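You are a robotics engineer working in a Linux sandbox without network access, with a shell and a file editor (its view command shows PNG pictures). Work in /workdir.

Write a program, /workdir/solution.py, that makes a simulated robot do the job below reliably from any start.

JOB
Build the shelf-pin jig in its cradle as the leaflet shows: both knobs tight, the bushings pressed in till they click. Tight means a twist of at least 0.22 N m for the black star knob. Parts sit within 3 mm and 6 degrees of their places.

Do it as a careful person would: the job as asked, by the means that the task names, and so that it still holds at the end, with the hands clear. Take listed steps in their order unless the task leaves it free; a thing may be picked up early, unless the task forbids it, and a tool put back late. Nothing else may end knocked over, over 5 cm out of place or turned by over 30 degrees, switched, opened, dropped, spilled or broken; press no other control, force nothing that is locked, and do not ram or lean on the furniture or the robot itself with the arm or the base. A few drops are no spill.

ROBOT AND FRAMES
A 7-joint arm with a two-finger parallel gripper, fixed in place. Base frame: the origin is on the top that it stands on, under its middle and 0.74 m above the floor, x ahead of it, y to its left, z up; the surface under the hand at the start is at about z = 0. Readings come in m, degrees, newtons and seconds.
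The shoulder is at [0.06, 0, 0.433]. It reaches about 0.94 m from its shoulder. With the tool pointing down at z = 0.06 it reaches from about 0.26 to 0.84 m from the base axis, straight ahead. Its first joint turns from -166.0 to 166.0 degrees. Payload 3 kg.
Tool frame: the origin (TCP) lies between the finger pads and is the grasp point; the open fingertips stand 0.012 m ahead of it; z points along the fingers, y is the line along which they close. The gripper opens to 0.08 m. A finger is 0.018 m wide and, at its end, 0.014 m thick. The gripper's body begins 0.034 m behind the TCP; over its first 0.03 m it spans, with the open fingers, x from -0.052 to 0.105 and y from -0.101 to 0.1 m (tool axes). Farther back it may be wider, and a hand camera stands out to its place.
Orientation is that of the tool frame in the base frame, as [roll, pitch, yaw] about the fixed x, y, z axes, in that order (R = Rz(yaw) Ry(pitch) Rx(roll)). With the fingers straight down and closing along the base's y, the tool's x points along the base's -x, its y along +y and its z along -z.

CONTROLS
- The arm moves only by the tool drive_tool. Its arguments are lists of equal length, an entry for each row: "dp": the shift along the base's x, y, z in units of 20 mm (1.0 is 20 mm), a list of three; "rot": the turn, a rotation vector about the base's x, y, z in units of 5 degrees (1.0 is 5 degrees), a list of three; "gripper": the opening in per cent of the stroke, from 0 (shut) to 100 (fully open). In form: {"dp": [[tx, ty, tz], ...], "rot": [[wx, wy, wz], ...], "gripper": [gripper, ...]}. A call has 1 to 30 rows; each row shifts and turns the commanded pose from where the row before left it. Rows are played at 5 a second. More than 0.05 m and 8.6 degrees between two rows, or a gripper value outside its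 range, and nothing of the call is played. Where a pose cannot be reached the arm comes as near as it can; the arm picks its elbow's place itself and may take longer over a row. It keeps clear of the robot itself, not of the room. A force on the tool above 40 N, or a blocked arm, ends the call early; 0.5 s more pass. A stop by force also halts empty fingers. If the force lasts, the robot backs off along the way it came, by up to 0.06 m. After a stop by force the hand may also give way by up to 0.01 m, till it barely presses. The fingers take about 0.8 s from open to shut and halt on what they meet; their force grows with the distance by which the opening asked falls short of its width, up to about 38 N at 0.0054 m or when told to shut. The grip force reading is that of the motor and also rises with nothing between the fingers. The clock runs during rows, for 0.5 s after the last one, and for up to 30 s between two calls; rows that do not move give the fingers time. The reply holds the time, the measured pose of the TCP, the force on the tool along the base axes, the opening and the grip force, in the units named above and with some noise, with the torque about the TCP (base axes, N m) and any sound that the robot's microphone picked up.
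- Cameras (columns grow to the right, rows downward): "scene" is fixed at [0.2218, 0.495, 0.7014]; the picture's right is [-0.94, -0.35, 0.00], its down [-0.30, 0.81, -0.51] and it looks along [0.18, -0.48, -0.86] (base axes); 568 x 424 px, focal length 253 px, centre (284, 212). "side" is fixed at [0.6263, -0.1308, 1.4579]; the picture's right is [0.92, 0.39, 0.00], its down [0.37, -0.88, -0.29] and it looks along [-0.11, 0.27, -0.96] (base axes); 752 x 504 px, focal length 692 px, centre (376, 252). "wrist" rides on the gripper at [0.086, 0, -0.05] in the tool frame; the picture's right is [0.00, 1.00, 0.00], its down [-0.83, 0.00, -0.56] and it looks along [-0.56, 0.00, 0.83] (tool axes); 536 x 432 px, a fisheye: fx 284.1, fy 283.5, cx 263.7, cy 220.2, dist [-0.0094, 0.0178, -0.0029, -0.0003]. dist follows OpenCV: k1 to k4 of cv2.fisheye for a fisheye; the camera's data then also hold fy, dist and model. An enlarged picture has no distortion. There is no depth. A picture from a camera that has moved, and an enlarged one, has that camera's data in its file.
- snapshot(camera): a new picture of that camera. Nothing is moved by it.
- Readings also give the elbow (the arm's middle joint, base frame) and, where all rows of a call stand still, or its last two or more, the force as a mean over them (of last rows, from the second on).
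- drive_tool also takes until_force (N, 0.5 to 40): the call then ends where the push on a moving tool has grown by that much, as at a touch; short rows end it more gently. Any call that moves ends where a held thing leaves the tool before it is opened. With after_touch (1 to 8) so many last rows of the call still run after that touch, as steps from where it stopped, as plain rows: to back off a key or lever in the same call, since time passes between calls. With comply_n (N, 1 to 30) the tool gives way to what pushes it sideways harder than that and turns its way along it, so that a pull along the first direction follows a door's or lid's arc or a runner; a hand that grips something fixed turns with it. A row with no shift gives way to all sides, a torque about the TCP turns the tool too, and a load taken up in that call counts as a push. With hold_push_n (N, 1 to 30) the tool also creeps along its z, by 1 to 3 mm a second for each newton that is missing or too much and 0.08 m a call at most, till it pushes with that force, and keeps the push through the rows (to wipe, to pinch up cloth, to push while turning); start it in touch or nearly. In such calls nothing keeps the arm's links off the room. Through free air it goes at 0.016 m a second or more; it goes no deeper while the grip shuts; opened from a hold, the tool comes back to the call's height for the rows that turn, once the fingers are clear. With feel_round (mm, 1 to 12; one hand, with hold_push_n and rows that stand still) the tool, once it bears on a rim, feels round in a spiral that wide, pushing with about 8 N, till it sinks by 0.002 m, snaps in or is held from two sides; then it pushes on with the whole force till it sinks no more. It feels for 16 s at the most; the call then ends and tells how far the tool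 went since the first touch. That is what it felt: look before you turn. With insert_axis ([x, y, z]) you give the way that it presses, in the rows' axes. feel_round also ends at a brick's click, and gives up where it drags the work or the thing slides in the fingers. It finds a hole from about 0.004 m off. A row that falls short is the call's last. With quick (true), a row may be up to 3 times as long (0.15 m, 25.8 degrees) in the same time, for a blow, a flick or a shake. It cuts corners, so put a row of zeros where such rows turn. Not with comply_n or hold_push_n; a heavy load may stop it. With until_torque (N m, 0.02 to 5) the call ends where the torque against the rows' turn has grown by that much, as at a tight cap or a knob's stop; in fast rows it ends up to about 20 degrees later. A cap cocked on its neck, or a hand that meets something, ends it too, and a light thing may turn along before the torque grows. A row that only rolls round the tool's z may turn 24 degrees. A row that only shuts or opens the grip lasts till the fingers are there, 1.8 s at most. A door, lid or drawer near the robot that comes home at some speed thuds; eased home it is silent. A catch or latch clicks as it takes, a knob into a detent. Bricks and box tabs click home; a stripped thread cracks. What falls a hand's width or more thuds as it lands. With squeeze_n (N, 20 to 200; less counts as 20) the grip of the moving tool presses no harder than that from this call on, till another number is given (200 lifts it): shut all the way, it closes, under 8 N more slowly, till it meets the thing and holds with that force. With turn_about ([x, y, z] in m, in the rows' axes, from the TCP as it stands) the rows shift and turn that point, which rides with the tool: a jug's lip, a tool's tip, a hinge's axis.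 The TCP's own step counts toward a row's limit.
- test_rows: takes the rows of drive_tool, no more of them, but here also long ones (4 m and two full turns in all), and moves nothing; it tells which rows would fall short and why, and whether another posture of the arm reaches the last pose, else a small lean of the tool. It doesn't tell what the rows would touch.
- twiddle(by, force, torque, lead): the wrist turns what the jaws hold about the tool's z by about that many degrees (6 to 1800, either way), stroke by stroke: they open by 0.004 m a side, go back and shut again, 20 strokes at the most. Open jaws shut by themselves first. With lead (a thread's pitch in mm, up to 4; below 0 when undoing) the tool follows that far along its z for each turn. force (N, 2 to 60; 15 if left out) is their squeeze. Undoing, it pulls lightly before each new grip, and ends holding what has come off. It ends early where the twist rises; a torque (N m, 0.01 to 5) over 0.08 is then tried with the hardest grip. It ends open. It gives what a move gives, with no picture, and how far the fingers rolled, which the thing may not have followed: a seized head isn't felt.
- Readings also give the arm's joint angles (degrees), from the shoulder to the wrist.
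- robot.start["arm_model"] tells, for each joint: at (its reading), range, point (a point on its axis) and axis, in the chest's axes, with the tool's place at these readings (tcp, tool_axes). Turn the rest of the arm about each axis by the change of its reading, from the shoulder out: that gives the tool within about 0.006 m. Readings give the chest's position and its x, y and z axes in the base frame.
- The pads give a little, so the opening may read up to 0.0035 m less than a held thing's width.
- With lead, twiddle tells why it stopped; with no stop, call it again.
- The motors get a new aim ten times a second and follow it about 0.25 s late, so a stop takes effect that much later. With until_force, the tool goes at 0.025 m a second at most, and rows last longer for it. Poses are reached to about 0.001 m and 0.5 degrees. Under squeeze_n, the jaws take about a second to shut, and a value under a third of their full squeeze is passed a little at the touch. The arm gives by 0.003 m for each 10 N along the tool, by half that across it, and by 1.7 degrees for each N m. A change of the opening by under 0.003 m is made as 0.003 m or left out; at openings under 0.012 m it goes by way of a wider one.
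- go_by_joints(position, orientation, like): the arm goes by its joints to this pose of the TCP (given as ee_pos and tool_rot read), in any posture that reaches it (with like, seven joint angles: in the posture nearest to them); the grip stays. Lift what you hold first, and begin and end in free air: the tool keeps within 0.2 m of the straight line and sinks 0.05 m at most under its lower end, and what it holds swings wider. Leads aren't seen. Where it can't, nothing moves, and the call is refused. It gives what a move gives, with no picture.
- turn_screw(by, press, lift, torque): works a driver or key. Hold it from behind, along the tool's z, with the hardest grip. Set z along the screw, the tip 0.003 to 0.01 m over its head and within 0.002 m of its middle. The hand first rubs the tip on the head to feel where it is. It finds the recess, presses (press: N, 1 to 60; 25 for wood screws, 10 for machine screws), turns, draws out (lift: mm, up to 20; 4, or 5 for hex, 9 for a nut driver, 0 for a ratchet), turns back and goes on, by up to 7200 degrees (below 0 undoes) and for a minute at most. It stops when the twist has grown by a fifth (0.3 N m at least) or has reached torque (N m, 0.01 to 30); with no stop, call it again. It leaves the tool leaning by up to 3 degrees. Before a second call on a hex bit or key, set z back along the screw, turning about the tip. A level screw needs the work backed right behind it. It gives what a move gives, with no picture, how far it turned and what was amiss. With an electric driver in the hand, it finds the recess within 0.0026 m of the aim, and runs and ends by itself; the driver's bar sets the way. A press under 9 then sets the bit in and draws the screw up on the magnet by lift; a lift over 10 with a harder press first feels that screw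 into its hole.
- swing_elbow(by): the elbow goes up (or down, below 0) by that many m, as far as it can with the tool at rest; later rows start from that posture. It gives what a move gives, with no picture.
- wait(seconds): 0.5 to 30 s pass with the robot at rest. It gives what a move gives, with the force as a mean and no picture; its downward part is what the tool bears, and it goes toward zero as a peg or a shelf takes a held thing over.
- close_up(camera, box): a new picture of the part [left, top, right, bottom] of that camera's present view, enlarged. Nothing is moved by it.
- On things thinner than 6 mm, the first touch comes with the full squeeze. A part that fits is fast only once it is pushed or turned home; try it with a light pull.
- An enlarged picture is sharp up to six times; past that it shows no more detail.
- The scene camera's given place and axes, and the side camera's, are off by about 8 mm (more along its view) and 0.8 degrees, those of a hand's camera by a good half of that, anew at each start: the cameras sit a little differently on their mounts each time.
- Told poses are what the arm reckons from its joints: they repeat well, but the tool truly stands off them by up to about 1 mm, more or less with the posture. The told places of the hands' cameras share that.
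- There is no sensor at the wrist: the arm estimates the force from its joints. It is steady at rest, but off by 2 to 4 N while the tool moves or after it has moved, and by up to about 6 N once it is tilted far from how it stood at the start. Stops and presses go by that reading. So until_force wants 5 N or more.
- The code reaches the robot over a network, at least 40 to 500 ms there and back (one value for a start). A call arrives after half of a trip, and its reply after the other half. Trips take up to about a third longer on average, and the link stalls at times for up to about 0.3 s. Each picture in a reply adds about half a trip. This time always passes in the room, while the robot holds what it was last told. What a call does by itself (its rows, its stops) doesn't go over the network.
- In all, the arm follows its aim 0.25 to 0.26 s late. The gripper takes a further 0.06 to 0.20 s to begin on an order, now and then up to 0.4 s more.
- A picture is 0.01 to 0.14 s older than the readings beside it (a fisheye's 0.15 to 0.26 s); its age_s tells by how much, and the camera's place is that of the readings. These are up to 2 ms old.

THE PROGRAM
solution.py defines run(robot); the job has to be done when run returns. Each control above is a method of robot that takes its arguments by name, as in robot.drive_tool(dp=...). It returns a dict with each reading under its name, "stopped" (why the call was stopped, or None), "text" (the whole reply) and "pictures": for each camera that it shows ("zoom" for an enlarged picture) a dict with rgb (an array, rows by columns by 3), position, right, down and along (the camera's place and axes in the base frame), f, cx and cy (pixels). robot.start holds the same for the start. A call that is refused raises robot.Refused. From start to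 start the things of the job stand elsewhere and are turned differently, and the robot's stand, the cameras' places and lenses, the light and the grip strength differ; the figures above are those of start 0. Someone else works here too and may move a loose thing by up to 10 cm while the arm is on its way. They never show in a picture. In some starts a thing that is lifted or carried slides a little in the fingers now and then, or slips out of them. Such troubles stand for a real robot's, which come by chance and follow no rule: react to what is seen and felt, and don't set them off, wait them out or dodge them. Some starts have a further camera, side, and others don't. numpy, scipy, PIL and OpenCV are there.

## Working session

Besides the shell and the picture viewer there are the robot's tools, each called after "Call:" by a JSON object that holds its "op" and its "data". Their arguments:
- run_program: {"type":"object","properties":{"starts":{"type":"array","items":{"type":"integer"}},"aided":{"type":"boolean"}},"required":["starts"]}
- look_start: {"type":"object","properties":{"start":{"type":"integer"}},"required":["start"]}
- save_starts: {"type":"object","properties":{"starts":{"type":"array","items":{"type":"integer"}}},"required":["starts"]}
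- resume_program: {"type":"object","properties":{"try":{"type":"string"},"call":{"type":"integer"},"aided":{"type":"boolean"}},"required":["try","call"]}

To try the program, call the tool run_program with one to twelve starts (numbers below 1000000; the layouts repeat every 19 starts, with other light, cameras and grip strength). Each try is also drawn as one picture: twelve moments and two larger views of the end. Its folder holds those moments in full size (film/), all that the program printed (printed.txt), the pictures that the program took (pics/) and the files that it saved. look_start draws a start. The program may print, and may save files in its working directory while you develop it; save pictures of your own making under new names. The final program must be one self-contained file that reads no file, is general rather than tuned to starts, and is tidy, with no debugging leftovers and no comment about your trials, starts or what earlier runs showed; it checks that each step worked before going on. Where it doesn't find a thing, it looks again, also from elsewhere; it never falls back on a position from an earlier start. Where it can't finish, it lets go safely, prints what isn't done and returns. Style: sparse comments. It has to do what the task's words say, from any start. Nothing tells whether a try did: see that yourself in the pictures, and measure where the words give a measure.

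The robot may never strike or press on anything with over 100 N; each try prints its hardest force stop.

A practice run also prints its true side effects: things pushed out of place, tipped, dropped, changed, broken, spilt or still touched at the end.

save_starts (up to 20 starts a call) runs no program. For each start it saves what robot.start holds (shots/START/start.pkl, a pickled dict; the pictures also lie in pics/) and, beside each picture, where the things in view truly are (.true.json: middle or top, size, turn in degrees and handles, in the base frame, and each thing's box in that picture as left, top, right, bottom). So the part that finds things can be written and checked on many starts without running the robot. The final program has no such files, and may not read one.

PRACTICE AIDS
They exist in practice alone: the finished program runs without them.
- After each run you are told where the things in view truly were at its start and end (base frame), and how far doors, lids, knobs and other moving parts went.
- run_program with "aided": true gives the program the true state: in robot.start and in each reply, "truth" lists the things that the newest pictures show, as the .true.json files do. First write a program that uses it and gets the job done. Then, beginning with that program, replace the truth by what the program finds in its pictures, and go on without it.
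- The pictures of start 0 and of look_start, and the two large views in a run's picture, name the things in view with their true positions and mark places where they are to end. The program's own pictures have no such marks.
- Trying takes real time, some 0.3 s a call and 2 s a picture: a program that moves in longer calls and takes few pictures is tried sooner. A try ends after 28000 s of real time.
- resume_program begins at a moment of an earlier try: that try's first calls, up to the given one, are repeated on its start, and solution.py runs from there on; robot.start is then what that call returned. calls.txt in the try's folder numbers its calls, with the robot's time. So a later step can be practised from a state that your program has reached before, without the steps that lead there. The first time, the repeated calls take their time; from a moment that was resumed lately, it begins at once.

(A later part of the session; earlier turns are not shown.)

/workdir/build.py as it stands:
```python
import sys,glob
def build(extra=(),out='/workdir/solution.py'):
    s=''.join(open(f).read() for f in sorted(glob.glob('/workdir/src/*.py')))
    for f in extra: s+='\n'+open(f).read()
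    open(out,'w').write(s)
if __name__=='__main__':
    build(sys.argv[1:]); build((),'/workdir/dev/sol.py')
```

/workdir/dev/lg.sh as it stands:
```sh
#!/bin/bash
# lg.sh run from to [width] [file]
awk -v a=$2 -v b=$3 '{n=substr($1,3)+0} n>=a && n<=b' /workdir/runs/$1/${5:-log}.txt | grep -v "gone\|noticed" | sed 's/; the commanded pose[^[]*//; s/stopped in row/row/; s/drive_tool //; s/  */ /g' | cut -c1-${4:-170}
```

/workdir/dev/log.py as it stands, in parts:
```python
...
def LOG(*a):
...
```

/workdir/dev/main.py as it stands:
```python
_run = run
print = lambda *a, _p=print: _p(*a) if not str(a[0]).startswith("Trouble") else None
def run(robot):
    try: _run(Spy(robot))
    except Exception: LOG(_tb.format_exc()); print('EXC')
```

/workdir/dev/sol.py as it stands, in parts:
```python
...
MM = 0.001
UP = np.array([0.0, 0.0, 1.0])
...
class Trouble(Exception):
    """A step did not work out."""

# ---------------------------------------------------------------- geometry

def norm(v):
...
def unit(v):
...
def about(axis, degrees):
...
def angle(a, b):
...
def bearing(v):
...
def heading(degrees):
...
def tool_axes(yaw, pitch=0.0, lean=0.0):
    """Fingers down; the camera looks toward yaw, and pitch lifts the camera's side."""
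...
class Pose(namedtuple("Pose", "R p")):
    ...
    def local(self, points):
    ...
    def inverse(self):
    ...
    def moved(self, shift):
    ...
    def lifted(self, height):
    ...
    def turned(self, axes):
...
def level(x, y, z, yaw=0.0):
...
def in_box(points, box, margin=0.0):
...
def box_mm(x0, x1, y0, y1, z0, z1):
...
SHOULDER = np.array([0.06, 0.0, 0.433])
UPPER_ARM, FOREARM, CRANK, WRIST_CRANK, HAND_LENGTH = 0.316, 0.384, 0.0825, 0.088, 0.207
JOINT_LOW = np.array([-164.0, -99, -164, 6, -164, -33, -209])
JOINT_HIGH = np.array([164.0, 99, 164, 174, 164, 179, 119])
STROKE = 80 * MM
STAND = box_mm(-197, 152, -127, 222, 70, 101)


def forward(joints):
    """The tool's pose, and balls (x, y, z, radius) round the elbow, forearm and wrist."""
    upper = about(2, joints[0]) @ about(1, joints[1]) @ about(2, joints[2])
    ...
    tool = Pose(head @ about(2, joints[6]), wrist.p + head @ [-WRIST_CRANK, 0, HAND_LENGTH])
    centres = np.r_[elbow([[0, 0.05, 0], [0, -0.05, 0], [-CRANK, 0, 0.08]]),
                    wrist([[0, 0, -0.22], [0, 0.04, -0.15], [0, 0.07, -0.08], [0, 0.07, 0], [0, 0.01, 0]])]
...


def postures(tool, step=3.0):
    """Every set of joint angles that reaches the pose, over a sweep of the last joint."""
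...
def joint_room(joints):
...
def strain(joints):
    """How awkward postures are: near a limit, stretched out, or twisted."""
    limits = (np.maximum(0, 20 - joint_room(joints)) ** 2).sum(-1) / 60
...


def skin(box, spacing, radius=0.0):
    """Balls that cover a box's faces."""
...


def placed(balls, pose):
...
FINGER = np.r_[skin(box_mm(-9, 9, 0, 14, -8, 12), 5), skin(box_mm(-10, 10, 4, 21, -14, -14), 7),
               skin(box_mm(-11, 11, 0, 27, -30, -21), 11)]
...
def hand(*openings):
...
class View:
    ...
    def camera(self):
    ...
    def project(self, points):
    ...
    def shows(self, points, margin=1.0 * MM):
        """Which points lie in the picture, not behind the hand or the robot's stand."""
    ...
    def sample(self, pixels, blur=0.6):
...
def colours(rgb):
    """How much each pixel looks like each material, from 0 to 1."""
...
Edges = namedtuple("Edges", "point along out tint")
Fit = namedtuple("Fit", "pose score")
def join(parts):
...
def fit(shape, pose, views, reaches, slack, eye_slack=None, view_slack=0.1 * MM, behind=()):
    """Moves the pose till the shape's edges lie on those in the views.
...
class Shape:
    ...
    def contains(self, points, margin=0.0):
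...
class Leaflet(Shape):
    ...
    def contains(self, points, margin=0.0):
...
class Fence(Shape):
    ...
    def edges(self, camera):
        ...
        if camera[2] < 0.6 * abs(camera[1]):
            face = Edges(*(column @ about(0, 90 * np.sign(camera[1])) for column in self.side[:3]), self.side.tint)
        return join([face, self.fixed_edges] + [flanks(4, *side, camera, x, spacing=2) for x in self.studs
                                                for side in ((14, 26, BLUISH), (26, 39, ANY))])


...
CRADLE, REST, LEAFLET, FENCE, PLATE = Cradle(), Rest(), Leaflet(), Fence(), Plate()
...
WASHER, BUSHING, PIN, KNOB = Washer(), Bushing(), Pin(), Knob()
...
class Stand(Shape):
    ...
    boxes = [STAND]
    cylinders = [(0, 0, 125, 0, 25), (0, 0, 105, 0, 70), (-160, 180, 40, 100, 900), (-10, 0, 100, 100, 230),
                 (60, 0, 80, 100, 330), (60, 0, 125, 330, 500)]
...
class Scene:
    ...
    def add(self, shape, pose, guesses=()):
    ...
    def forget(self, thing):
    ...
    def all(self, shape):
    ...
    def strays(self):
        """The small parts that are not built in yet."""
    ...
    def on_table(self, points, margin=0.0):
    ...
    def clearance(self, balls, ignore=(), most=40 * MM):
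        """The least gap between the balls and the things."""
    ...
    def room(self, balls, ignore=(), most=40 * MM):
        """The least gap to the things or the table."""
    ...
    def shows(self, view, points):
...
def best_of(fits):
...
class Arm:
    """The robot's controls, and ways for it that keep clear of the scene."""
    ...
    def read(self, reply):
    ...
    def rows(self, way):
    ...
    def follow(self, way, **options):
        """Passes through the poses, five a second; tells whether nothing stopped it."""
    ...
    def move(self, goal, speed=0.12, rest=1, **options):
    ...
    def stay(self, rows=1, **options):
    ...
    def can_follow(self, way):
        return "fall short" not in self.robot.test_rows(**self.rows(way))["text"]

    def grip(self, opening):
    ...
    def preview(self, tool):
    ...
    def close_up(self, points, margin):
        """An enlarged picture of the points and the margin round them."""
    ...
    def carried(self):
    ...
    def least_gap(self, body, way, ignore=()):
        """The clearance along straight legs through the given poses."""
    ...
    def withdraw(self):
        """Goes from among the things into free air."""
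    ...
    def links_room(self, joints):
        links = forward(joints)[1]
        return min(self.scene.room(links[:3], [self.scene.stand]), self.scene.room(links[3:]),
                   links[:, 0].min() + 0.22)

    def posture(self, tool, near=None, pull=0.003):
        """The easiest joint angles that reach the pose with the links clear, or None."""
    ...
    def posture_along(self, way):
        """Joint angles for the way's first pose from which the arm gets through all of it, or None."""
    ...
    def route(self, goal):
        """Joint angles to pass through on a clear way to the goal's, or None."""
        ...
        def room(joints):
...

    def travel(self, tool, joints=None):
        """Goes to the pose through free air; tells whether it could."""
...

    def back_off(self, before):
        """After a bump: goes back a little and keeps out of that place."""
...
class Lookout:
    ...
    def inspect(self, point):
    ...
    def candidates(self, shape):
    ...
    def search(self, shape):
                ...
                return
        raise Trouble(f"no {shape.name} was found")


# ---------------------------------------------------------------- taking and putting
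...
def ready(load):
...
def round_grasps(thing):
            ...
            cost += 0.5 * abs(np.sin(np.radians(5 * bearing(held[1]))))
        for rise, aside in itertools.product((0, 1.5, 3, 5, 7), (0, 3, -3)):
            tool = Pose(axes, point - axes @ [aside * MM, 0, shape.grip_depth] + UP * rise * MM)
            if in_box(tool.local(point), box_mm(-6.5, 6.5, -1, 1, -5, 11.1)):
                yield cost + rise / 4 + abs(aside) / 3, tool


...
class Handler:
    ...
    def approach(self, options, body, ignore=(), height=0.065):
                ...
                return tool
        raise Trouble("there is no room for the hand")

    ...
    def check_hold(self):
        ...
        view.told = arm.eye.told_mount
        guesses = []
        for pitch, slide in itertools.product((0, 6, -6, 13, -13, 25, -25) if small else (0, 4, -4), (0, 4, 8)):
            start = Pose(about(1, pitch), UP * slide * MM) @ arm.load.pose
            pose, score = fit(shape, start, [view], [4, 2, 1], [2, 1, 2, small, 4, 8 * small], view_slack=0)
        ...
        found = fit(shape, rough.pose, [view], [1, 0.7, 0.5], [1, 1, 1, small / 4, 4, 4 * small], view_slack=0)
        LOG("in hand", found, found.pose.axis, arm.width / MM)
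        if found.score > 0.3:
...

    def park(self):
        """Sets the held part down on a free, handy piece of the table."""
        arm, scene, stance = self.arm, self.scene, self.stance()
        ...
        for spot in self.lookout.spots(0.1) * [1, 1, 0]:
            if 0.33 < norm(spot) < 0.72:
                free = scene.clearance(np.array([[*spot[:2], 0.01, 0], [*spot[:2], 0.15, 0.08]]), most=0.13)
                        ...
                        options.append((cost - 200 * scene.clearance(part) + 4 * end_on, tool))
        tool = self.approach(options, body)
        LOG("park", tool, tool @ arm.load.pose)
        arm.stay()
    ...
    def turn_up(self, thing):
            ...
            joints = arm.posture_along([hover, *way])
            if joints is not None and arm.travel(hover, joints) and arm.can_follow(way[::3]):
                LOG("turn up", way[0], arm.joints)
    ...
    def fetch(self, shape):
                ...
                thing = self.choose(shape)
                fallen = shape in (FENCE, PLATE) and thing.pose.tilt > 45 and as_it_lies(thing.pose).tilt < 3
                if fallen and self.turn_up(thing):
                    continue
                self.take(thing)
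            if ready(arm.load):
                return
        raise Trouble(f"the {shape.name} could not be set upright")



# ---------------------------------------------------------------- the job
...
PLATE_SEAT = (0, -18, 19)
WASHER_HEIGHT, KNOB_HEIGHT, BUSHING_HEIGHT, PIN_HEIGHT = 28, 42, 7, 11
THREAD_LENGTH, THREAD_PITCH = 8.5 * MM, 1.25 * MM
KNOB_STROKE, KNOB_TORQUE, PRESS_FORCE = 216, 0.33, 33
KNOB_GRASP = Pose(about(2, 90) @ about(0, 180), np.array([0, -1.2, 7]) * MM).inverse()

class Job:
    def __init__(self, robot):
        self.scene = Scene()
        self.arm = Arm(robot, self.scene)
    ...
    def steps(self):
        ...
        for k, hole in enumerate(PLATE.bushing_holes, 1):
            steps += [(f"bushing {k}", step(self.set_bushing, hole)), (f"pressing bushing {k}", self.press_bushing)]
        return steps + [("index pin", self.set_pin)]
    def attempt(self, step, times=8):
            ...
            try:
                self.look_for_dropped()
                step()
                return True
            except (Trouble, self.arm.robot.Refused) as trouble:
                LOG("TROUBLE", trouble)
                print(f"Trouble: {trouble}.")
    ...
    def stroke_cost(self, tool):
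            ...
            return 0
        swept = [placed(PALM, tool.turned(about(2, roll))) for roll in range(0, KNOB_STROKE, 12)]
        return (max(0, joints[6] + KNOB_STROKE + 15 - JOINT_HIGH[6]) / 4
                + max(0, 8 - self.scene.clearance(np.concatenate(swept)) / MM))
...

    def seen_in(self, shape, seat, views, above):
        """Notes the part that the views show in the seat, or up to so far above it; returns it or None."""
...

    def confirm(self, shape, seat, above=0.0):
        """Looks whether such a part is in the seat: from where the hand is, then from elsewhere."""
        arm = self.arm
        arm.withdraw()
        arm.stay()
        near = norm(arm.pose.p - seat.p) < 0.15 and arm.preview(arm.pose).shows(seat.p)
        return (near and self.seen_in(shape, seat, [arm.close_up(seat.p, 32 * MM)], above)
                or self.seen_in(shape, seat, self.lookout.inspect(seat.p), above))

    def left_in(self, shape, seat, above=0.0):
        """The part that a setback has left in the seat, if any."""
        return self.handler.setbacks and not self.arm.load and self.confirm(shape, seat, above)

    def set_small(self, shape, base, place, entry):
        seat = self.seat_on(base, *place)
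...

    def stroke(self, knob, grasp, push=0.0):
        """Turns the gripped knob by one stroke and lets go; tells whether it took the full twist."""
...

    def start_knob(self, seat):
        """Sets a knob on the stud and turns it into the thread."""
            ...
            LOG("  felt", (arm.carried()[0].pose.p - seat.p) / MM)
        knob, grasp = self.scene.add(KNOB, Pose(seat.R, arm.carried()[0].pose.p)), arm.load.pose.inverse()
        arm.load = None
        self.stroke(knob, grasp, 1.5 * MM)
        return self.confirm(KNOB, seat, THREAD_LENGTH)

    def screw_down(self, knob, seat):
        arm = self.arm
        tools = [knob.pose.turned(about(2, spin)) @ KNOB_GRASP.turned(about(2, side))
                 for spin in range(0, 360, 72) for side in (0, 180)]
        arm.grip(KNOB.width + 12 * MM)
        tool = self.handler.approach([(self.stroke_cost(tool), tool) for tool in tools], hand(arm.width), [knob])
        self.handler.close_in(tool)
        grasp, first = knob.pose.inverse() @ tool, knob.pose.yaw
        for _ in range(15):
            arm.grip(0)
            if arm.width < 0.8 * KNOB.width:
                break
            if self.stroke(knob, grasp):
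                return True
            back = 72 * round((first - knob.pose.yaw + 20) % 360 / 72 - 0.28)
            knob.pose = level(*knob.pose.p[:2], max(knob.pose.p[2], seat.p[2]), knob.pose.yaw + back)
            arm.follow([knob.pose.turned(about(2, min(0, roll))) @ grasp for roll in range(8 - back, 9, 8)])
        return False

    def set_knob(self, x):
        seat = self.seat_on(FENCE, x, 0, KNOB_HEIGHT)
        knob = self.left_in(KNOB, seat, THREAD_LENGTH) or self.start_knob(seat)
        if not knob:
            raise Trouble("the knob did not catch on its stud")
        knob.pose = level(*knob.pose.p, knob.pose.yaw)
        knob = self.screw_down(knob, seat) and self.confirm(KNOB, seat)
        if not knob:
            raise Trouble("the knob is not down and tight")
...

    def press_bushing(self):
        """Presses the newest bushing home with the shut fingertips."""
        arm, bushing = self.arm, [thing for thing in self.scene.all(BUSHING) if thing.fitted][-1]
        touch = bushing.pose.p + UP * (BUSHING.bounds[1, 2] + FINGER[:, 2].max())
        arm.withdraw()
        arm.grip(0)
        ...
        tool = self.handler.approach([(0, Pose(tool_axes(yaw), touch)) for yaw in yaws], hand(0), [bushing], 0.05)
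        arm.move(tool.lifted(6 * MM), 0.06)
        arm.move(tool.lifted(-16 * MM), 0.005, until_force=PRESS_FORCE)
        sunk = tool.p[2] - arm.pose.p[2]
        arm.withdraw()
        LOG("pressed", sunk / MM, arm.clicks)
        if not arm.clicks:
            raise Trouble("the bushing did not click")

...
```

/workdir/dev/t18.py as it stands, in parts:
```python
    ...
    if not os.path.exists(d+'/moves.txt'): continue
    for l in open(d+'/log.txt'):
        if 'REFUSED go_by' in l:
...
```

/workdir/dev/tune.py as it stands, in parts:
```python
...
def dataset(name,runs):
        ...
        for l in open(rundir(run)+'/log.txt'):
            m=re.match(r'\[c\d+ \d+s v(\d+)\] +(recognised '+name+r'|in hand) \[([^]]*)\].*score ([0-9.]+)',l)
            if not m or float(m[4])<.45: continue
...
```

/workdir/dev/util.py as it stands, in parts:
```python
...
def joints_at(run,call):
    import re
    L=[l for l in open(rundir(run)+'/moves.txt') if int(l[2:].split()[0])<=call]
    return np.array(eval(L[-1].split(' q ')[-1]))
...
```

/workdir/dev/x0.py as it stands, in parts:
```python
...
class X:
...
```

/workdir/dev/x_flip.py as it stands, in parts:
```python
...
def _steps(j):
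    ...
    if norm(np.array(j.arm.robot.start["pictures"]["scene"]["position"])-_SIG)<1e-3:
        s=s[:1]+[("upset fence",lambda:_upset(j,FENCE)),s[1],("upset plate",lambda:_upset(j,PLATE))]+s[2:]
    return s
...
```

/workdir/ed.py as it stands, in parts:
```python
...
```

```bash
cd /workdir; cat > e1.py <<'E'
from ed import sub
sub('b_arm',
("STAND = box_mm(-197, 152, -127, 222, 70, 101)\n", "STAND = box_mm(-197, 152, -127, 222, 70, 101)\nPOLE = (-160, 180, 40)\n"),
("round the elbow, forearm and wrist.", "round the links: four to the elbow, five beyond."),
("centres = np.r_[elbow([[0, 0.05, 0]", "centres = np.r_[[SHOULDER + upper[:, 2] * 0.2], elbow([[0, 0.05, 0]"))
sub('e_scene', ("(-160, 180, 40, 100, 900)", "(*POLE, 100, 900)"))
sub('f_arm',
('''        return min(self.scene.room(links[:3], [self.scene.stand]), self.scene.room(links[3:]),
                   links[:, 0].min() + 0.22)
''','''        from_pole = norm(links[:, :2] / MM - POLE[:2]) - links[:, 3] / MM - POLE[2]
        return min(self.scene.room(links[:4], [self.scene.stand]), self.scene.room(links[4:]),
                   from_pole.min() * MM - 10 * MM, links[:, 0].min() + 0.22)
'''),
('''        return "fall short" not in self.robot.test_rows(**self.rows(way))["text"]
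''','''        step = len(way) // 30 + 1
        return "fall short" not in self.robot.test_rows(**self.rows(way[(len(way) - 1) % step::step]))["text"]
'''),
(('    def travel(', '    def back_off('), '''    def go_by_joints(self, tool, like):
        """One leg of a way, by rows if the robot won't go by its joints; tells whether it went."""
        angles = Rotation.from_matrix(tool.R).as_euler("xyz", degrees=True)
        try:
            self.read(self.robot.go_by_joints(position=tool.p.tolist(), orientation=angles.tolist(), like=like.tolist()))
        except self.robot.Refused:
            steps = np.linspace(self.joints, like, int(abs(like - self.joints) @ [2, 2, 2, 2, 1, 1, 1] / 6) + 3)
            way = [forward(joints)[0] for joints in steps[1:-1]] + [tool]
            if not self.can_follow(way):
                return False
            self.follow(way)
        return True

    def travel(self, tool, joints=None):
        """Goes to the pose through free air; tells whether it could."""
        self.withdraw()
        joints = self.posture(tool) if joints is None else joints
        way = None if joints is None else self.route(joints)
        for stop in way or ():
            legs = int(abs(stop - self.joints)[:6].max() / 55) + 1
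            for like in np.linspace(self.joints, stop, legs + 1)[1:]:
                before = self.pose
                if not self.go_by_joints(tool if np.allclose(like, joints) else forward(like)[0], like):
                    return False
                if self.stopped:
                    self.stay(4)
                    self.back_off(before)
        return bool(way)

'''))
sub('d_shapes',
('''            face = Edges(*(column @ about(0, 90 * np.sign(camera[1])) for column in self.side[:3]), self.side.tint)
''','''            face = Edges(*(column @ about(0, 90 * np.sign(camera[1])) for column in self.side[:3]), self.side.tint)
        elif camera[2] < 80 * MM:  # In the hand's shade it may be darker than what is behind it.
            face = face._replace(tint=0 * face.tint)
'''))
sub('h_handling',
('''        for rise, aside in itertools.product((0, 1.5, 3, 5, 7), (0, 3, -3)):
            tool = Pose(axes, point - axes @ [aside * MM, 0, shape.grip_depth] + UP * rise * MM)
            if in_box(tool.local(point), box_mm(-6.5, 6.5, -1, 1, -5, 11.1)):
                yield cost + rise / 4 + abs(aside) / 3, tool
''','''        for rise, aside, across in itertools.product((0, 1.5, 3, 5, 7), (0, 3, -3), (0, 4.5, -4.5)):
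            x, y, z = np.array([aside, across, shape.grip_depth / MM]) - axes[2] * rise
            if abs(x) < 6.5 and -5 < z < 11.1:
                yield cost + rise / 4 + abs(aside) / 3 + abs(across), Pose(axes, point - axes @ [x, y, z] * MM)
'''),
('''        guesses = []
        for pitch, slide in''','''        before, guesses = arm.load.pose, []

        def weighed(found):
            pushed_in = max(0, (before.p - found.pose.p)[2] / MM - 2)
            return Fit(found.pose, found.score - angle(found.pose.axis, before.axis) / 300 - pushed_in / 30)

        for pitch, slide in'''),
(('            start = Pose(about(1, pitch), UP * slide', '        LOG("in hand"'), '''            start = Pose(about(1, pitch), UP * slide * MM) @ before
            slack = [2, 1, 2, 1, 4, 8] if small else [2, 0.2, 2, 0, 4, 0]
            guesses.append(weighed(fit(shape, start, [view], [4, 2, 1], slack, view_slack=0)))
        slack = [1, 1, 1, 0.25, 4, 4] if small else [1, 0.2, 1, 0, 4, 0]
        found = weighed(fit(shape, best_of(guesses).pose, [view], [1, 0.7, 0.5], slack, view_slack=0))
'''),
("arm.can_follow(way[::3])", "arm.can_follow(way)"))
sub('g_survey',
('''                return
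        raise Trouble(f"no {shape.name} was found")
''','''                return
        for x in (-0.11, 0, 0.11) if isinstance(shape, Turned) else ():
            self.inspect(self.cradle.pose([x, 0, 0.04]))
        if not self.candidates(shape):
            raise Trouble(f"no {shape.name} was found")
'''))
sub('i_job',
('KNOB_STROKE, KNOB_TORQUE, PRESS_FORCE = 216, 0.33, 33', 'LOBE, KNOB_STROKE, KNOB_SWEEP = 72, 180, 216\nTWIST_LIMIT, PRESS_FORCE = 0.6, 33'),
('''

class Job:''','''

def knob_grasps(knob):
    return [knob.pose.turned(about(2, spin)) @ KNOB_GRASP.turned(about(2, side))
            for spin in range(0, 360, LOBE) for side in (0, 180)]


def sighted(shape, seat, views, above=0.0):
    """The pose of such a part that the views show in the seat, or up to so far above it; else None."""
    if shape is PIN:  # On its red ring it has few edges, but it is red from the hole to its top.
        axis = seat(np.outer(np.arange(-5, 18), UP) * MM)
        red = [colours(view.sample(view.project(axis)[None]))["red"].mean() for view in views if view.shows(axis).all()]
        LOG("red", red)
        return seat if min(red, default=0) > 0.85 else None
    pose, score = best_of(
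        fit(shape, seat @ level(0, 0, rise, spin), views, [3, 1.5, 1], [0.3, 0.3, 3, 0.5, 0.5, 6], view_slack=0.2 * MM)
        for spin in shape.spins for rise in np.arange(0, above + MM, 4 * MM))
    off = seat.local(pose.p)
    LOG("seen in", off / MM, pose.tilt, score)
    return pose if score > 0.45 and norm(off[:2]) < 2.5 * MM and -4 * MM < off[2] < above + 2.5 * MM else None


class Job:'''),
('''                self.look_for_dropped()
                step()
''','''                self.look_for_dropped()
                if self.handler.setbacks in (2, 5):
                    self.put_down()
                step()
'''),
("range(0, KNOB_STROKE, 12)", "range(0, KNOB_SWEEP, 12)"), ("joints[6] + KNOB_STROKE + 15", "joints[6] + KNOB_SWEEP + 10"),
(('    def seen_in(', '    def left_in('), '''    def confirm(self, shape, seat, above=0.0):
        """Looks whether such a part is in the seat, from where the hand is, then from elsewhere; returns it."""
        arm = self.arm
        arm.withdraw()
        arm.stay()
        near = norm(arm.pose.p - seat.p) < 0.15 and arm.preview(arm.pose).shows(seat.p)
        pose = (near and sighted(shape, seat, [arm.close_up(seat.p, 32 * MM)], above)
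                or sighted(shape, seat, self.lookout.inspect(seat.p), above))
        for thing in self.scene.strays():
            if pose and norm((thing.pose.p - pose.p)[:2]) < 10 * MM:
                self.scene.forget(thing)
        return pose and self.scene.add(shape, pose)

'''),
(('    def stroke(self', '    def start_knob('), '''    def stroke(self, knob, tool, degrees, push=0.0):
        """Turns the gripped knob by one stroke and lets go; tells whether its twist stopped the arm."""
        arm, grasp = self.arm, knob.pose.inverse() @ tool

        def screwed(roll):
            return knob.pose @ level(0, 0, -roll / 360 * THREAD_PITCH, -roll)

        before = arm.twist
        arm.follow([screwed(roll).lifted(-push) @ grasp for roll in range(6, degrees + 1, 6)], until_torque=TWIST_LIMIT)
        roll, stalled = (tool.yaw - arm.pose.yaw + 10) % 360 - 10, "torque" in arm.stopped
        LOG("  stroke", roll, before, arm.twist, arm.width / MM, arm.joints[6], stalled)
        knob.pose = screwed(roll)
        arm.grip(KNOB.width + 12 * MM)
        return stalled

'''),
('''        knob, grasp = self.scene.add(KNOB, Pose(seat.R, arm.carried()[0].pose.p)), arm.load.pose.inverse()
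        arm.load = None
        self.stroke(knob, grasp, 1.5 * MM)
''','''        knob, arm.load = self.scene.add(KNOB, Pose(seat.R, arm.carried()[0].pose.p)), None
        self.stroke(knob, arm.pose, KNOB_STROKE, 1.5 * MM)
'''),
(('    def screw_down(', '    def set_knob('), '''    def screw_down(self, knob, seat):
        """Turns the knob stroke by stroke; tells whether it withstood the hardest grip twice running."""
        arm, firm = self.arm, 0
        arm.grip(KNOB.width + 12 * MM)
        options = [(self.stroke_cost(tool), tool) for tool in knob_grasps(knob)]
        tool = first = self.handler.approach(options, hand(arm.width), [knob])
        self.handler.close_in(tool)
        for _ in range(20):
            arm.grip(0)
            if arm.width < 0.8 * KNOB.width:
                break
            stalled = self.stroke(knob, tool, LOBE // 2 if firm else KNOB_STROKE)
            knob.pose = knob.pose.lifted(max(0, seat.p[2] - knob.pose.p[2]))
            seen = sighted(KNOB, knob.pose, [arm.close_up(knob.pose.p, 28 * MM)], 2 * MM) or knob.pose
            lag = (seen.yaw - knob.pose.yaw + LOBE / 2) % LOBE - LOBE / 2
            LOG("  lag", lag, (knob.pose.p - seat.p)[2] / MM)
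            knob.pose = knob.pose.turned(about(2, lag))
            firm = firm + 1 if stalled or abs(lag) > LOBE / 4 else 0
            if firm == 2:
                return True
            tool = min(knob_grasps(knob), key=lambda grasp: (first.yaw - grasp.yaw + 5) % 360)
            back = (tool.yaw - arm.pose.yaw + 60) % 360 - 60
            arm.follow([tool.turned(about(2, roll)) for roll in np.linspace(back, 0, int(abs(back) / 8) + 2)[1:]])
        arm.grip(KNOB.width + 12 * MM)
        return False

'''))
E
python3 e1.py; cat > dev/t22.py <<'E'
from util import *
import re
sol.LOG=lambda *a:None
for d in sorted(glob.glob('/workdir/runs/0[12]*')):
    if not os.path.exists(d+'/moves.txt') or os.path.basename(d)<'016': continue
    out=[]
    for l in open(d+'/log.txt'):
        if '] in hand' in l:
            k=int(re.search(r' v(\d+)\]',l).group(1))-1
            eye,(v,)=new_views(os.path.basename(d),[k])
            if v.d['load'][0] not in sys.argv[1]: continue
            arm=fake_arm(v,np.zeros(7)); arm.stay=lambda:None; arm.snapshot=lambda:v; arm.close_up=lambda *a:v; b=arm.load.pose
            got=[]; sol.LOG=lambda *a: got.append(a[1])
            Handler(arm,None).check_hold(); out.append(f"{np.round((got[0].pose.p-b.p)/MM,1)}{angle(got[0].pose.axis,b.axis):.0f}d {got[0].score:.2f}({l.split('score ')[1][:4]})")
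    print(os.path.basename(d),re.sub(' +',' ',' '.join(out[:4])))
E
cd dev; python3 t22.py fence;  python3 t22.py "guide plate"
```

```text
016_start18 
017_start18 
018_start0 [ 0. -0. 0.6]0d 0.78(0.67) [ 0.5 0.1 -0.3]0d 0.82(0.66)
018_start5 [-0.7 -0.4 -1.8]0d 0.65(0.54) [-0.5 0. 0.2]0d 0.63(0.47)
018_start7 [-0. -0.3 -1.1]0d 0.69(0.65) [ 0.3 -0.4 0.5]1d 0.63(0.37)
019_start0 
020_start18 [ 0.6 -0.4 -1.2]0d 0.73(0.61) [-0. -0.3 -0.2]0d 0.89(0.89) [-0. -0. 0.]0d 0.72(0.67)
020_start19 [ 0.5 -0.2 0. ]0d 0.81(0.71) [ 0.5 -0. 0.1]0d 0.70(0.44) [-0.1 0.7 -2.7]0d 0.60(0.45) [-0. 0.4 0.6]0d 0.54(0.42)
020_start20 [-0.5 0.1 0.1]0d 0.80(0.81) [ 0.5 -0. 0.2]0d 0.71(0.63)
020_start26 [ 0. -0.2 1.3]0d 0.73(0.70) [-0.7 -0.9 0.3]0d 0.74(0.59)
016_start18 
017_start18 
018_start0 [2.1 0.4 7.8]7d 0.35(0.37) [-0.2 -0.2 0.3]0d 0.74(0.74) [-0.2 0. 0. ]0d 0.67(0.68)
018_start5 [-0.5 -0.4 -0.3]0d 0.70(0.70) [-0.1 -0. -0. ]0d 0.66(0.66)
018_start7 [-0. -0.4 0. ]0d 0.80(0.80) [-0. 0. 0.]0d 0.78(0.78)
019_start0 
020_start18 [ 0.2 -0.4 -0.1]0d 0.78(0.78) [ 0. -0.3 -0.1]0d 0.81(0.82) [-0. -0. -0.]0d 0.78(0.78)
020_start19 [2.2 0.1 0.9]1d 0.31(0.31) [-0.4 -0.3 0.1]0d 0.75(0.75) [-0.2 0. 0.1]0d 0.69(0.69)
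020_start20 [-0. 0.1 -0.3]0d 0.68(0.68) [ 0. -0.2 -0.1]0d 0.71(0.71) [ 0. -0. -0.]0d 0.69(0.69)
020_start26 [-0. -0.7 -0.2]0d 0.71(0.71)
```

```bash
cd /workdir/dev; ./lg.sh 020_start19 190 235 190 | head -20; k=$(grep "in hand" ../runs/020_start19/log.txt | grep "score 0.31" | head -1 | sed 's/.* v\([0-9]*\)\].*/\1/'); python3 sv.py 020_start19 $((k-2)),$((k-1)),$k 3 0.6
```

```text
[c197 296s v49] located guide plate [791.92 352.18 18.82] yaw 104.72 tilt 0.4 score 0.86
[c198 299s v49] TROUBLE there is no room for the hand
[c206 306s v53] located guide plate [791.93 352.16 18.95] yaw 104.74 tilt 0.3 score 0.86
[c209 311s v53] grasp guide plate [791.93 352.16 18.95] yaw 104.74 tilt 0.3 tool [801.57 311.84 25.68] yaw -75.33 tilt 165.7@72 [ 12.8 72.1 12.5 57.8 -0.2 42.5 -87.9]
[c211 312s v54] last look [792.09 351.88 18.49] yaw 104.68 tilt 0.3 score 0.81
[c214 319s v54] gripped 58.7 [-38.45 0.55 15.07] yaw 178.39 tilt 165.6@-147
[c218 322s v55] in hand [-36.15 0.65 15.93] yaw 180.00 tilt 167.3@-180 score 0.31 [-0.22 -0. -0.98] 58.7
[c222 329s v55] park [520. 20. 15.75] yaw -30.00 tilt 168.0@150 [486.19 38.77 7.69] yaw 150.00 tilt 0.7
[c227 336s v56] {'until_force': 6} [520.9 19.8 17. ] F [ 0.1 -1.4 -3.4] w 58.5 row 9: asked
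```

View /workdir/m1.png

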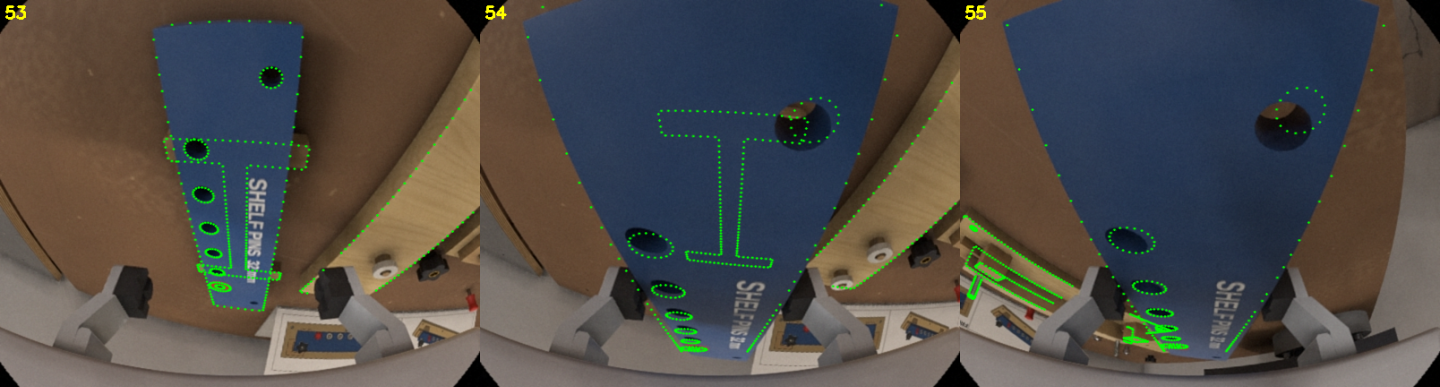

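```bash
cd /workdir; python3 - <<'E'
from ed import sub
sub('h_handling',("else [2, 0.2, 2, 0, 4, 0]","else [2, 0.2, 2, 0.7, 4, 0]"),("else [1, 0.2, 1, 0, 4, 0]","else [1, 0.2, 1, 0.25, 4, 0]"))
E
cd dev; python3 t22.py fence | grep '\[';  python3 t22.py "guide plate" | grep '\['; grep "c19[789] " ../runs/020_start19/moves.txt | cut -c1-200; sed -n 198,200p ../runs/020_start19/calls.txt
cat > t23.py <<'E'
from util import *
import collections
def why(arm,t,grasps,opening,show=6):
    sc=arm.scene; body=hand(opening,t.shape.width); res=collections.Counter(); n=0
    for cost,tool in sorted(grasps,key=lambda g:g[0]):
        balls=placed(body,tool)
        if np.min(balls[:,2]-balls[:,3])<0.0008: res['table']+=1; continue
        if sc.clearance(balls,[t],2*MM)<0.8*MM:
            res[tuple(o.shape.name for o in sc.things if o is not t and sc.clearance(balls,[x for x in sc.things if x is not o],2*MM)<0.8*MM)]+=1; continue
        j=arm.posture(tool)
        if j is None: res['posture',len(postures(tool))>0]+=1; continue
        h=tool.moved(-tool.axis*0.065); jh=arm.posture(h,j,1)
        if jh is None: res['hover']+=1; continue
        g=arm.least_gap(body,[h,tool],[t])
        res['gap' if g<0.8*MM else 'ok']+=1
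        if g>=0.8*MM and n<show: n+=1; print(round(cost,1),ps(tool),round(g/MM,1),np.round(j),'route',arm.route(jh) is not None)
    print(res)
if __name__=='__main__':
    eye,(v,)=new_views('020_start19',[49]); arm=fake_arm(v,joints_at('020_start19',198)); t=arm.scene.all(PLATE)[0]
    why(arm,t,bar_grasps(t),0.074)
E
python3 t23.py
```

```text
018_start0 [-0. -0. 0.6]0d 0.78(0.67) [ 0.5 0. -0.3]0d 0.82(0.66)
018_start5 [-0.7 -0.3 -1.8]1d 0.65(0.54) [-0.5 0. 0.3]0d 0.63(0.47)
018_start7 [-0.4 -0.2 -1.1]1d 0.69(0.65) [ 0.4 -0.3 0.4]1d 0.65(0.37)
020_start18 [ 0.6 -0.3 -1.2]1d 0.73(0.61) [-0.4 -0.3 -0.2]1d 0.89(0.89) [ 0.4 -0. 0.1]0d 0.73(0.67)
020_start19 [ 0.5 -0.2 0. ]0d 0.79(0.71) [ 0.5 -0. 0.1]0d 0.70(0.44) [ 0. 0.6 -2.8]1d 0.61(0.45) [0. 0.3 0.6]1d 0.54(0.42)
020_start20 [0.5 0. 0.1]0d 0.82(0.81) [ 0.5 -0. 0.2]0d 0.71(0.63)
020_start26 [ 0. -0.2 1.3]0d 0.73(0.70) [-0.7 -0.6 0.3]1d 0.74(0.59)
018_start0 [-1.1 0.3 8.6]7d 0.43(0.37) [ 0.2 -0.1 0.2]1d 0.74(0.74) [-0. 0.1 0. ]0d 0.67(0.68)
018_start5 [-0.5 -0.4 -0.3]0d 0.70(0.70) [-0.1 -0.1 -0. ]0d 0.66(0.66)
018_start7 [-0. -0.4 0.1]0d 0.81(0.80) [0. 0. 0.2]1d 0.80(0.78)
020_start18 [ 0.3 -0.4 -0. ]0d 0.79(0.78) [ 0.1 -0.4 0. ]1d 0.85(0.82) [ 0. -0. 0.1]1d 0.82(0.78)
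020_start19 [-0. 0.9 -0. ]7d 0.68(0.31) [-0.1 -0.2 0.1]1d 0.76(0.75) [-0.1 0. 0.1]0d 0.69(0.69)
020_start20 [0. 0.1 0. ]1d 0.80(0.68) [ 0.1 -0.3 0. ]1d 0.74(0.71) [ 0.1 -0.1 0.1]1d 0.72(0.69)
020_start26 [ 0. -0.6 -0. ]1d 0.73(0.71)
[c198 299s] drive_tool  [730.7 351.  225.6] F [ 0.2 -1.2 -0.8] w 73.7   rot [180.0, 1.7, -179.8] T [0.2, 0.12, -0.1] q [31.3, 50.7, -5.1, 72.3, 3.8, 55.6, 25.9]
[c199 301s] go_by_joints  [730.7 351.  225.7] F [ 0.3 -1.2 -0.8] w 73.7   rot [180.0, 1.7, -179.8] T [0.2, 0.14, -0.1] q [31.3, 50.7, -5.1, 72.3, 3.8, 55.6, 25.9]
198 298.6 s drive_tool
199 301.1 s go_by_joints
200 301.9 s drive_tool
Counter({'table': 700, ('posture', False): 641, ('bushing',): 3})
```

```bash
cd /workdir/dev; cat > t24.py <<'E'
from t23 import *
for k in (49,53):
    eye,(v,)=new_views('020_start19',[k]); arm=fake_arm(v,joints_at('020_start19',198)); t=arm.scene.all(PLATE)[0]
    print(ps(t.pose),t.pose.axis); why(arm,t,bar_grasps(t),0.074)
q=np.array([12.8,72.1,12.5,57.8,-0.2,42.5,-87.9]); tool=forward(q)[0]; tool=tool.moved(tool.axis*0.065); print(ps(tool)); print(postures(tool))
E
python3 t24.py
```

```text
[791.92 352.18  18.82] yaw 104.72 tilt 0.42 [0.01 0.   1.  ]
Counter({'table': 700, ('posture', False): 641, ('bushing',): 3})
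[791.93 352.16  18.95] yaw 104.74 tilt 0.35 [0.01 0.   1.  ]
12.5 [801.57 311.84  25.68] yaw -75.33 tilt 165.73 10.0 [ 17.  93.  12.  27.   0.  51. -88.] route True
12.5 [801.57 311.84  25.68] yaw 104.67 tilt 165.73 10.0 [17. 93. 12. 27.  0. 51. 92.] route True
Counter({'table': 672, ('posture', False): 667, ('bushing',): 3, 'ok': 2})
[801.48 311.61  25.13] yaw -75.30 tilt 165.81
[]
```

```bash
cd /workdir/dev; python3 - <<'E'
import layouts
L=[v for k,v in vars(layouts).items() if not k.startswith('_')][0]
print(type(L),len(L)); x=L[0] if not isinstance(L,dict) else list(L.values())[0]; print(str(x)[:700])
E
```

```text
<class 'dict'> 19
[('knob', [0.591, 0.342, 0.011], -143.0, 0), ('knob', [0.446, 0.266, 0.023], 78.0, 0), ('plate', [0.792, 0.352, 0.018], 105.0, 0), ('pin', [0.418, 0.398, 0.018], 23.0, 0), ('bushing', [0.305, 0.406, 0.011], 129.0, 0), ('bushing', [0.105, 0.466, 0.011], 149.0, 0), ('bushing', [0.358, 0.378, 0.011], 142.0, 0), ('bushing', [0.255, 0.406, 0.011], 55.0, 0), ('bushing', [0.304, 0.328, 0.011], -171.0, 0), ('fence', [0.487, 0.087, 0.027], 20.0, 0), ('washer', [0.669, 0.338, 0.029], 1.0, 0), ('washer', [0.668, 0.393, 0.029], 1.0, 0)]
```

```bash
cd /workdir; python3 - <<'E'
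from ed import sub
sub('h_handling',
(('    for yaw, along, pitch, lean, rise in itertools.product(','        axes = pose.R @ tool_axes(yaw, pitch, lean)'),
'''    for yaw, along, pitch, lean, rise in itertools.product(
            (0, 180), either_way(12, 25, 40, 60), (*either_way(12, 25), 38), either_way(8, 12, 16, 21), (0, 2, -3, -6)):
'''),
("        if loss < 6:\n","        if loss < 6.5:\n"),
("(0, 12, -12, 22, -22, -28, 32, 40, 47)","(*either_way(12, 22), -28, 32, 40, 47)"),
("(0, 3, -3), (0, 4.5, -4.5))","either_way(3), either_way(4.5))"),
("(0, 6, -6, 13, -13, 25, -25) if small else (0, 4, -4)","either_way(6, 13, 25) if small else either_way(4)"))
sub('a_geo',('''def cheapest(''','''def either_way(*sizes):
    return [0] + [sign * size for size in sizes for sign in (1, -1)]


def cheapest('''))
E
cd dev; cat > t24.py <<'E'
from t23 import *
import layouts
L=[v for k,v in vars(layouts).items() if not k.startswith('_')][0]
for s in range(19):
  for n,p,yaw,tilt in L[s]:
    if n in('plate','fence') and norm(np.array(p[:2])-[.06,0])>0.68:
        arm=Arm.__new__(Arm); arm.scene=Scene(); arm.joints=np.array([0,-13,0,154,0,39,0.]); arm.width=0.074; arm.load=None
        t=arm.scene.add(PLATE if n=='plate' else FENCE,level(*p,yaw)); print(s,n,p,yaw,tilt,round(norm(np.array(p[:2])-[.06,0]),3),round(yaw-bearing(np.array(p)-SHOULDER))%180)
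        why(arm,t,bar_grasps(t),0.074,2)
    elif norm(np.array(p[:2])-[.06,0])>0.7: print('   ',s,n,p,tilt,round(norm(np.array(p[:2])-[.06,0]),3))
E
python3 t24.py
```

```text
0 plate [0.792, 0.352, 0.018] 105.0 0 0.812 79
10.1 [790.59 351.62  24.85] yaw -75.00 tilt 168.00 10.0 [ 25.  90.   3.  33.  -7.  45. -76.] route True
10.1 [790.59 351.62  24.85] yaw 105.00 tilt 168.00 10.0 [ 28.  90.  -6.  33.   5.  45. 101.] route True
Counter({'table': 1512, ('posture', False): 1038, 'ok': 42})
    0 washer [0.668, 0.393, 0.029] 0 0.724
1 plate [0.87, 0.198, 0.012] -21.0 5 0.834 145
7.1 [856.04 203.36  18.34] yaw 159.00 tilt 155.00 10.0 [ 19.  90.  -7.  38. -16.  34.  53.] route True
7.1 [856.04 203.36  18.34] yaw -21.00 tilt 155.00 10.0 [  19.   90.   -7.   38.  -16.   34. -127.] route True
Counter({'table': 2268, ('posture', False): 284, 'ok': 40})
2 plate [0.781, 0.387, 0.018] 117.0 0 0.818 89
Counter({'table': 1512, ('posture', False): 1080})
    3 bushing [0.766, 0.216, 0.011] 0 0.738
4 plate [0.84, 0.154, 0.018] 98.0 0 0.795 87
6.2 [839.04 153.86  21.93] yaw -82.00 tilt 172.00 10.0 [ 10.  85.   3.  43.  -5.  45. -85.] route True
6.2 [839.04 153.86  21.93] yaw 98.00 tilt 172.00 10.0 [10. 85.  3. 43. -5. 45. 95.] route True
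Counter({'table': 1512, ('posture', False): 836, 'ok': 244})
    4 washer [0.696, 0.301, 0.029] 0 0.704
    6 bushing [0.13, 0.697, 0.011] 0 0.701
6 fence [0.406, 0.627, 0.027] 85.0 0 0.716 24
0.0 [406.  627.   33.5] yaw -95.00 tilt 180.00 10.0 [ 59.  66.   3.  75.  -4.  39. -22.] route True
0.0 [406.  627.   33.5] yaw 85.00 tilt 180.00 10.0 [  46.   69.   20.   74.  -28.   42. -190.] route True
Counter({'ok': 2461, ('posture', False): 846, 'table': 504, 'hover': 77})
    8 bushing [0.338, 0.694, 0.011] 0 0.748
10 plate [0.279, -0.788, 0.018] 19.0 0 0.818 93
Counter({'table': 1512, ('posture', False): 1080})
    10 washer [0.357, -0.652, 0.029] 0 0.716
    11 bushing [0.742, -0.228, 0.011] 0 0.719
    12 bushing [0.845, 0.289, 0.011] 0 0.837
    14 bushing [0.039, 0.789, 0.009] 69 0.789
    14 bushing [0.364, 0.683, 0.011] 0 0.748
    16 bushing [0.807, 0.271, 0.017] 5 0.795
    17 bushing [0.41, 0.684, 0.011] 0 0.768
    17 bushing [0.144, 0.751, 0.011] 0 0.756
    18 bushing [0.687, 0.355, 0.011] 0 0.721
```

```bash
cd /workdir; cat > e1.py <<'E'
from ed import sub
sub('a_geo',('''# ---------------------------------------------------------------- geometry''','''class NoRoom(Trouble):
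    """The hand can't get to where it is needed."""


# ---------------------------------------------------------------- geometry'''))
sub('b_arm',("-164, 6, -164","-164, 32, -164"),
(('    """How awkward postures are','def skin('),'''    """How awkward postures are: near a limit, or twisted."""
    limits = (np.maximum(0, 20 - joint_room(joints)) ** 2).sum(-1) / 60
    return limits + (joints[..., 2] / 60) ** 2 + (joints[..., 4] / 90) ** 2


'''),("[-164.0, -99,","[-164.0, -101,"),("[164.0, 99,","[164.0, 101,"))
sub('h_handling',('raise Trouble("there is no room for the hand")','raise NoRoom("there is no room for the hand")'),
('''    def park(self):
''','''    def awkwardness(self, spot, ignore=()):
        """How far a place on the table is from easy reach, and how crowded."""
        free = self.scene.clearance(np.array([[*spot[:2], 0.01, 0], [*spot[:2], 0.15, 0.08]]), ignore, 0.13)
        return 8 * abs(norm(spot) - 0.52) + 200 * max(0, norm(spot) - 0.75) - 50 * free

    def drag(self, thing):
        """Draws a part that can't be gripped to a handier place, under the shut fingertips."""
        arm, scene, balls, body = self.arm, self.scene, thing.balls, hand(0)

        def hindrance(step):
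            swept = np.concatenate([balls + [*step[:2] * share, 4 * MM, 0] for share in (0.3, 0.6, 1)])
            return (self.awkwardness(thing.pose.p + step, [thing, *scene.all(REST)])
                    - scene.clearance(swept, [thing], 2 * MM) / MM)

        shift, options = min(35 * MM * heading(np.arange(0, 360, 15)), key=hindrance), []
        for x, y in itertools.product(either_way(40, 80), either_way(18)):
            if x == y == 0 or not isinstance(thing.shape, Turned) and thing.shape.contains(np.array([x, y, 0]) * MM):
                point = thing.pose([x * MM, y * MM, 0])
                point[2] = balls[norm(balls[:, :2] - point[:2]) < 20 * MM, 2].max()
                for yaw, pitch in itertools.product(range(0, 360, 15), (0, -25, 20, 33, 45)):
                    axes = tool_axes(yaw, pitch)
                    tool = Pose(axes, point - axes @ [-9 * np.sign(pitch), 0, 12] * MM)
                    if scene.clearance(placed(body, tool.moved(shift)), [thing], 3 * MM) > 2 * MM:
                        options.append(((abs(x) + abs(y) + abs(pitch)) / 20, tool))
        arm.grip(0)
        tool = self.approach(options, body, [thing])
        LOG("drag", thing, shift / MM, tool, arm.joints)
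        arm.move(tool.moved(-8 * MM * tool.axis), 0.025, until_force=9)
        arm.move(tool.moved(8 * MM * tool.axis), 0.005, until_force=6)
        arm.move(arm.pose.moved(shift), 0.012, hold_push_n=8, insert_axis=[0, 0, -1])
        thing.pose = thing.pose.moved(shift / 2)

    def park(self):
'''),
(('            if 0.33 < norm(spot) < 0.72:','        tool = self.approach(options, body)\n'),'''            cost = self.awkwardness(spot)
            for yaw in range(0, 360, 30) if 0.33 < norm(spot) < 0.72 and cost < -1 else ():
                tool = level(*spot, yaw) @ stance
                part, lying = placed(arm.load.balls, tool), tool @ arm.load.pose
                end_on = abs(lying.R[:, 0] @ unit(spot)) * (arm.load.shape is PLATE and lying.tilt > 90)
                if scene.on_table(part[:, :3], 0.04).all():
                    options.append((cost + 2 * norm(spot - arm.pose.p) - 200 * scene.clearance(part) + 12 * end_on, tool))
'''),
(('                fallen = shape in (FENCE','        raise Trouble(f"the {shape.name} could not be set'),'''                fallen = shape in (FENCE, PLATE) and thing.pose.tilt > 45 and as_it_lies(thing.pose).tilt < 3
                if fallen and self.turn_up(thing):
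                    continue
                try:
                    self.take(thing)
                except NoRoom:
                    self.drag(thing)
            if arm.load and ready(arm.load):
                return
'''))
E
python3 e1.py; cd dev; cat > t25.py <<'E'
from util import *
arm=Arm.__new__(Arm); arm.scene=Scene(); arm.joints=np.array([0,-13,0,154,0,39,0.]); arm.width=0.074; arm.load=None
body=hand(0.074,0.058)
for b in (0,50,-60):
  for r in (0.38,0.46,0.54,0.62,0.7):
    row=''
    for yaw in range(0,180,15):
        pose=level(*(heading(b)*r)[:2],0.006,b+yaw); n=0
        for way in tumbling_ways(pose):
            hover=way[0].moved(-0.06*way[0].axis)
            if min(arm.scene.clearance(placed(body,t)) for t in way[::3])>8*MM and arm.posture_along([hover,*way]) is not None: n+=1; break
        row+=str(n)
    print(b,r,row)
E
time python3 t25.py
```

```text
0 0.38 000111111100
0 0.46 011111111100
0 0.54 001111111110
0 0.62 011111111111
0 0.7 000011111000
50 0.38 000011110000
50 0.46 001111111000
50 0.54 111111111011
50 0.62 000011111110
50 0.7 000001111000
-60 0.38 001111111000
-60 0.46 011111111100
-60 0.54 101111111111
-60 0.62 000111111100
-60 0.7 000011110000
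real	0m18.642s
user	0m17.927s
sys	0m0.070s
```

```bash
cd /workdir; python3 - <<'E'
from ed import sub
sub('dev/x_flip.py',('s=s[:1]+[("upset fence",lambda:_upset(j,FENCE)),s[1],("upset plate"','s=s[:2]+[("upset plate"'))
sub('i_job',
('''        sunk = tool.p[2] - arm.pose.p[2]
        arm.withdraw()
        LOG("pressed", sunk / MM, arm.clicks)
        if not arm.clicks:
''','''        proud = arm.pose.p[2] - touch[2]
        arm.withdraw()
        LOG("pressed", proud / MM, arm.clicks)
        if not (arm.clicks or self.handler.setbacks > 1 and proud < 1.5 * MM):
'''),
('''    def press_bushing(self):
        """Presses the newest bushing home with the shut fingertips."""
''','''    def press_bushing(self, hole):
        """Presses the newest bushing home with the shut fingertips."""
'''),
('''        touch = bushing.pose.p + UP * (BUSHING.bounds[1, 2] + FINGER[:, 2].max())
''','''        home = self.seat_on(PLATE, *hole, BUSHING_HEIGHT - CLICK_TRAVEL).p[2]
        touch = np.r_[bushing.pose.p[:2], home + BUSHING.bounds[1, 2] + FINGER[:, 2].max()]
'''),
("arm.move(tool.lifted(6 * MM), 0.06)\n        arm.move(tool.lifted(-16 * MM)","arm.move(tool.lifted(7 * MM), 0.06)\n        arm.move(tool.lifted(-15 * MM)"),
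("(f\"pressing bushing {k}\", self.press_bushing)]","(f\"click {k}\", step(self.press_bushing, hole))]"),
("PIN_HEIGHT = 28, 42, 7, 11\n","PIN_HEIGHT, CLICK_TRAVEL = 28, 42, 7, 11, 2\n"))
E
python3 build.py dev/log.py dev/x_flip.py dev/main.py; python3 -c "import solution"
```

```text
(no output)
```

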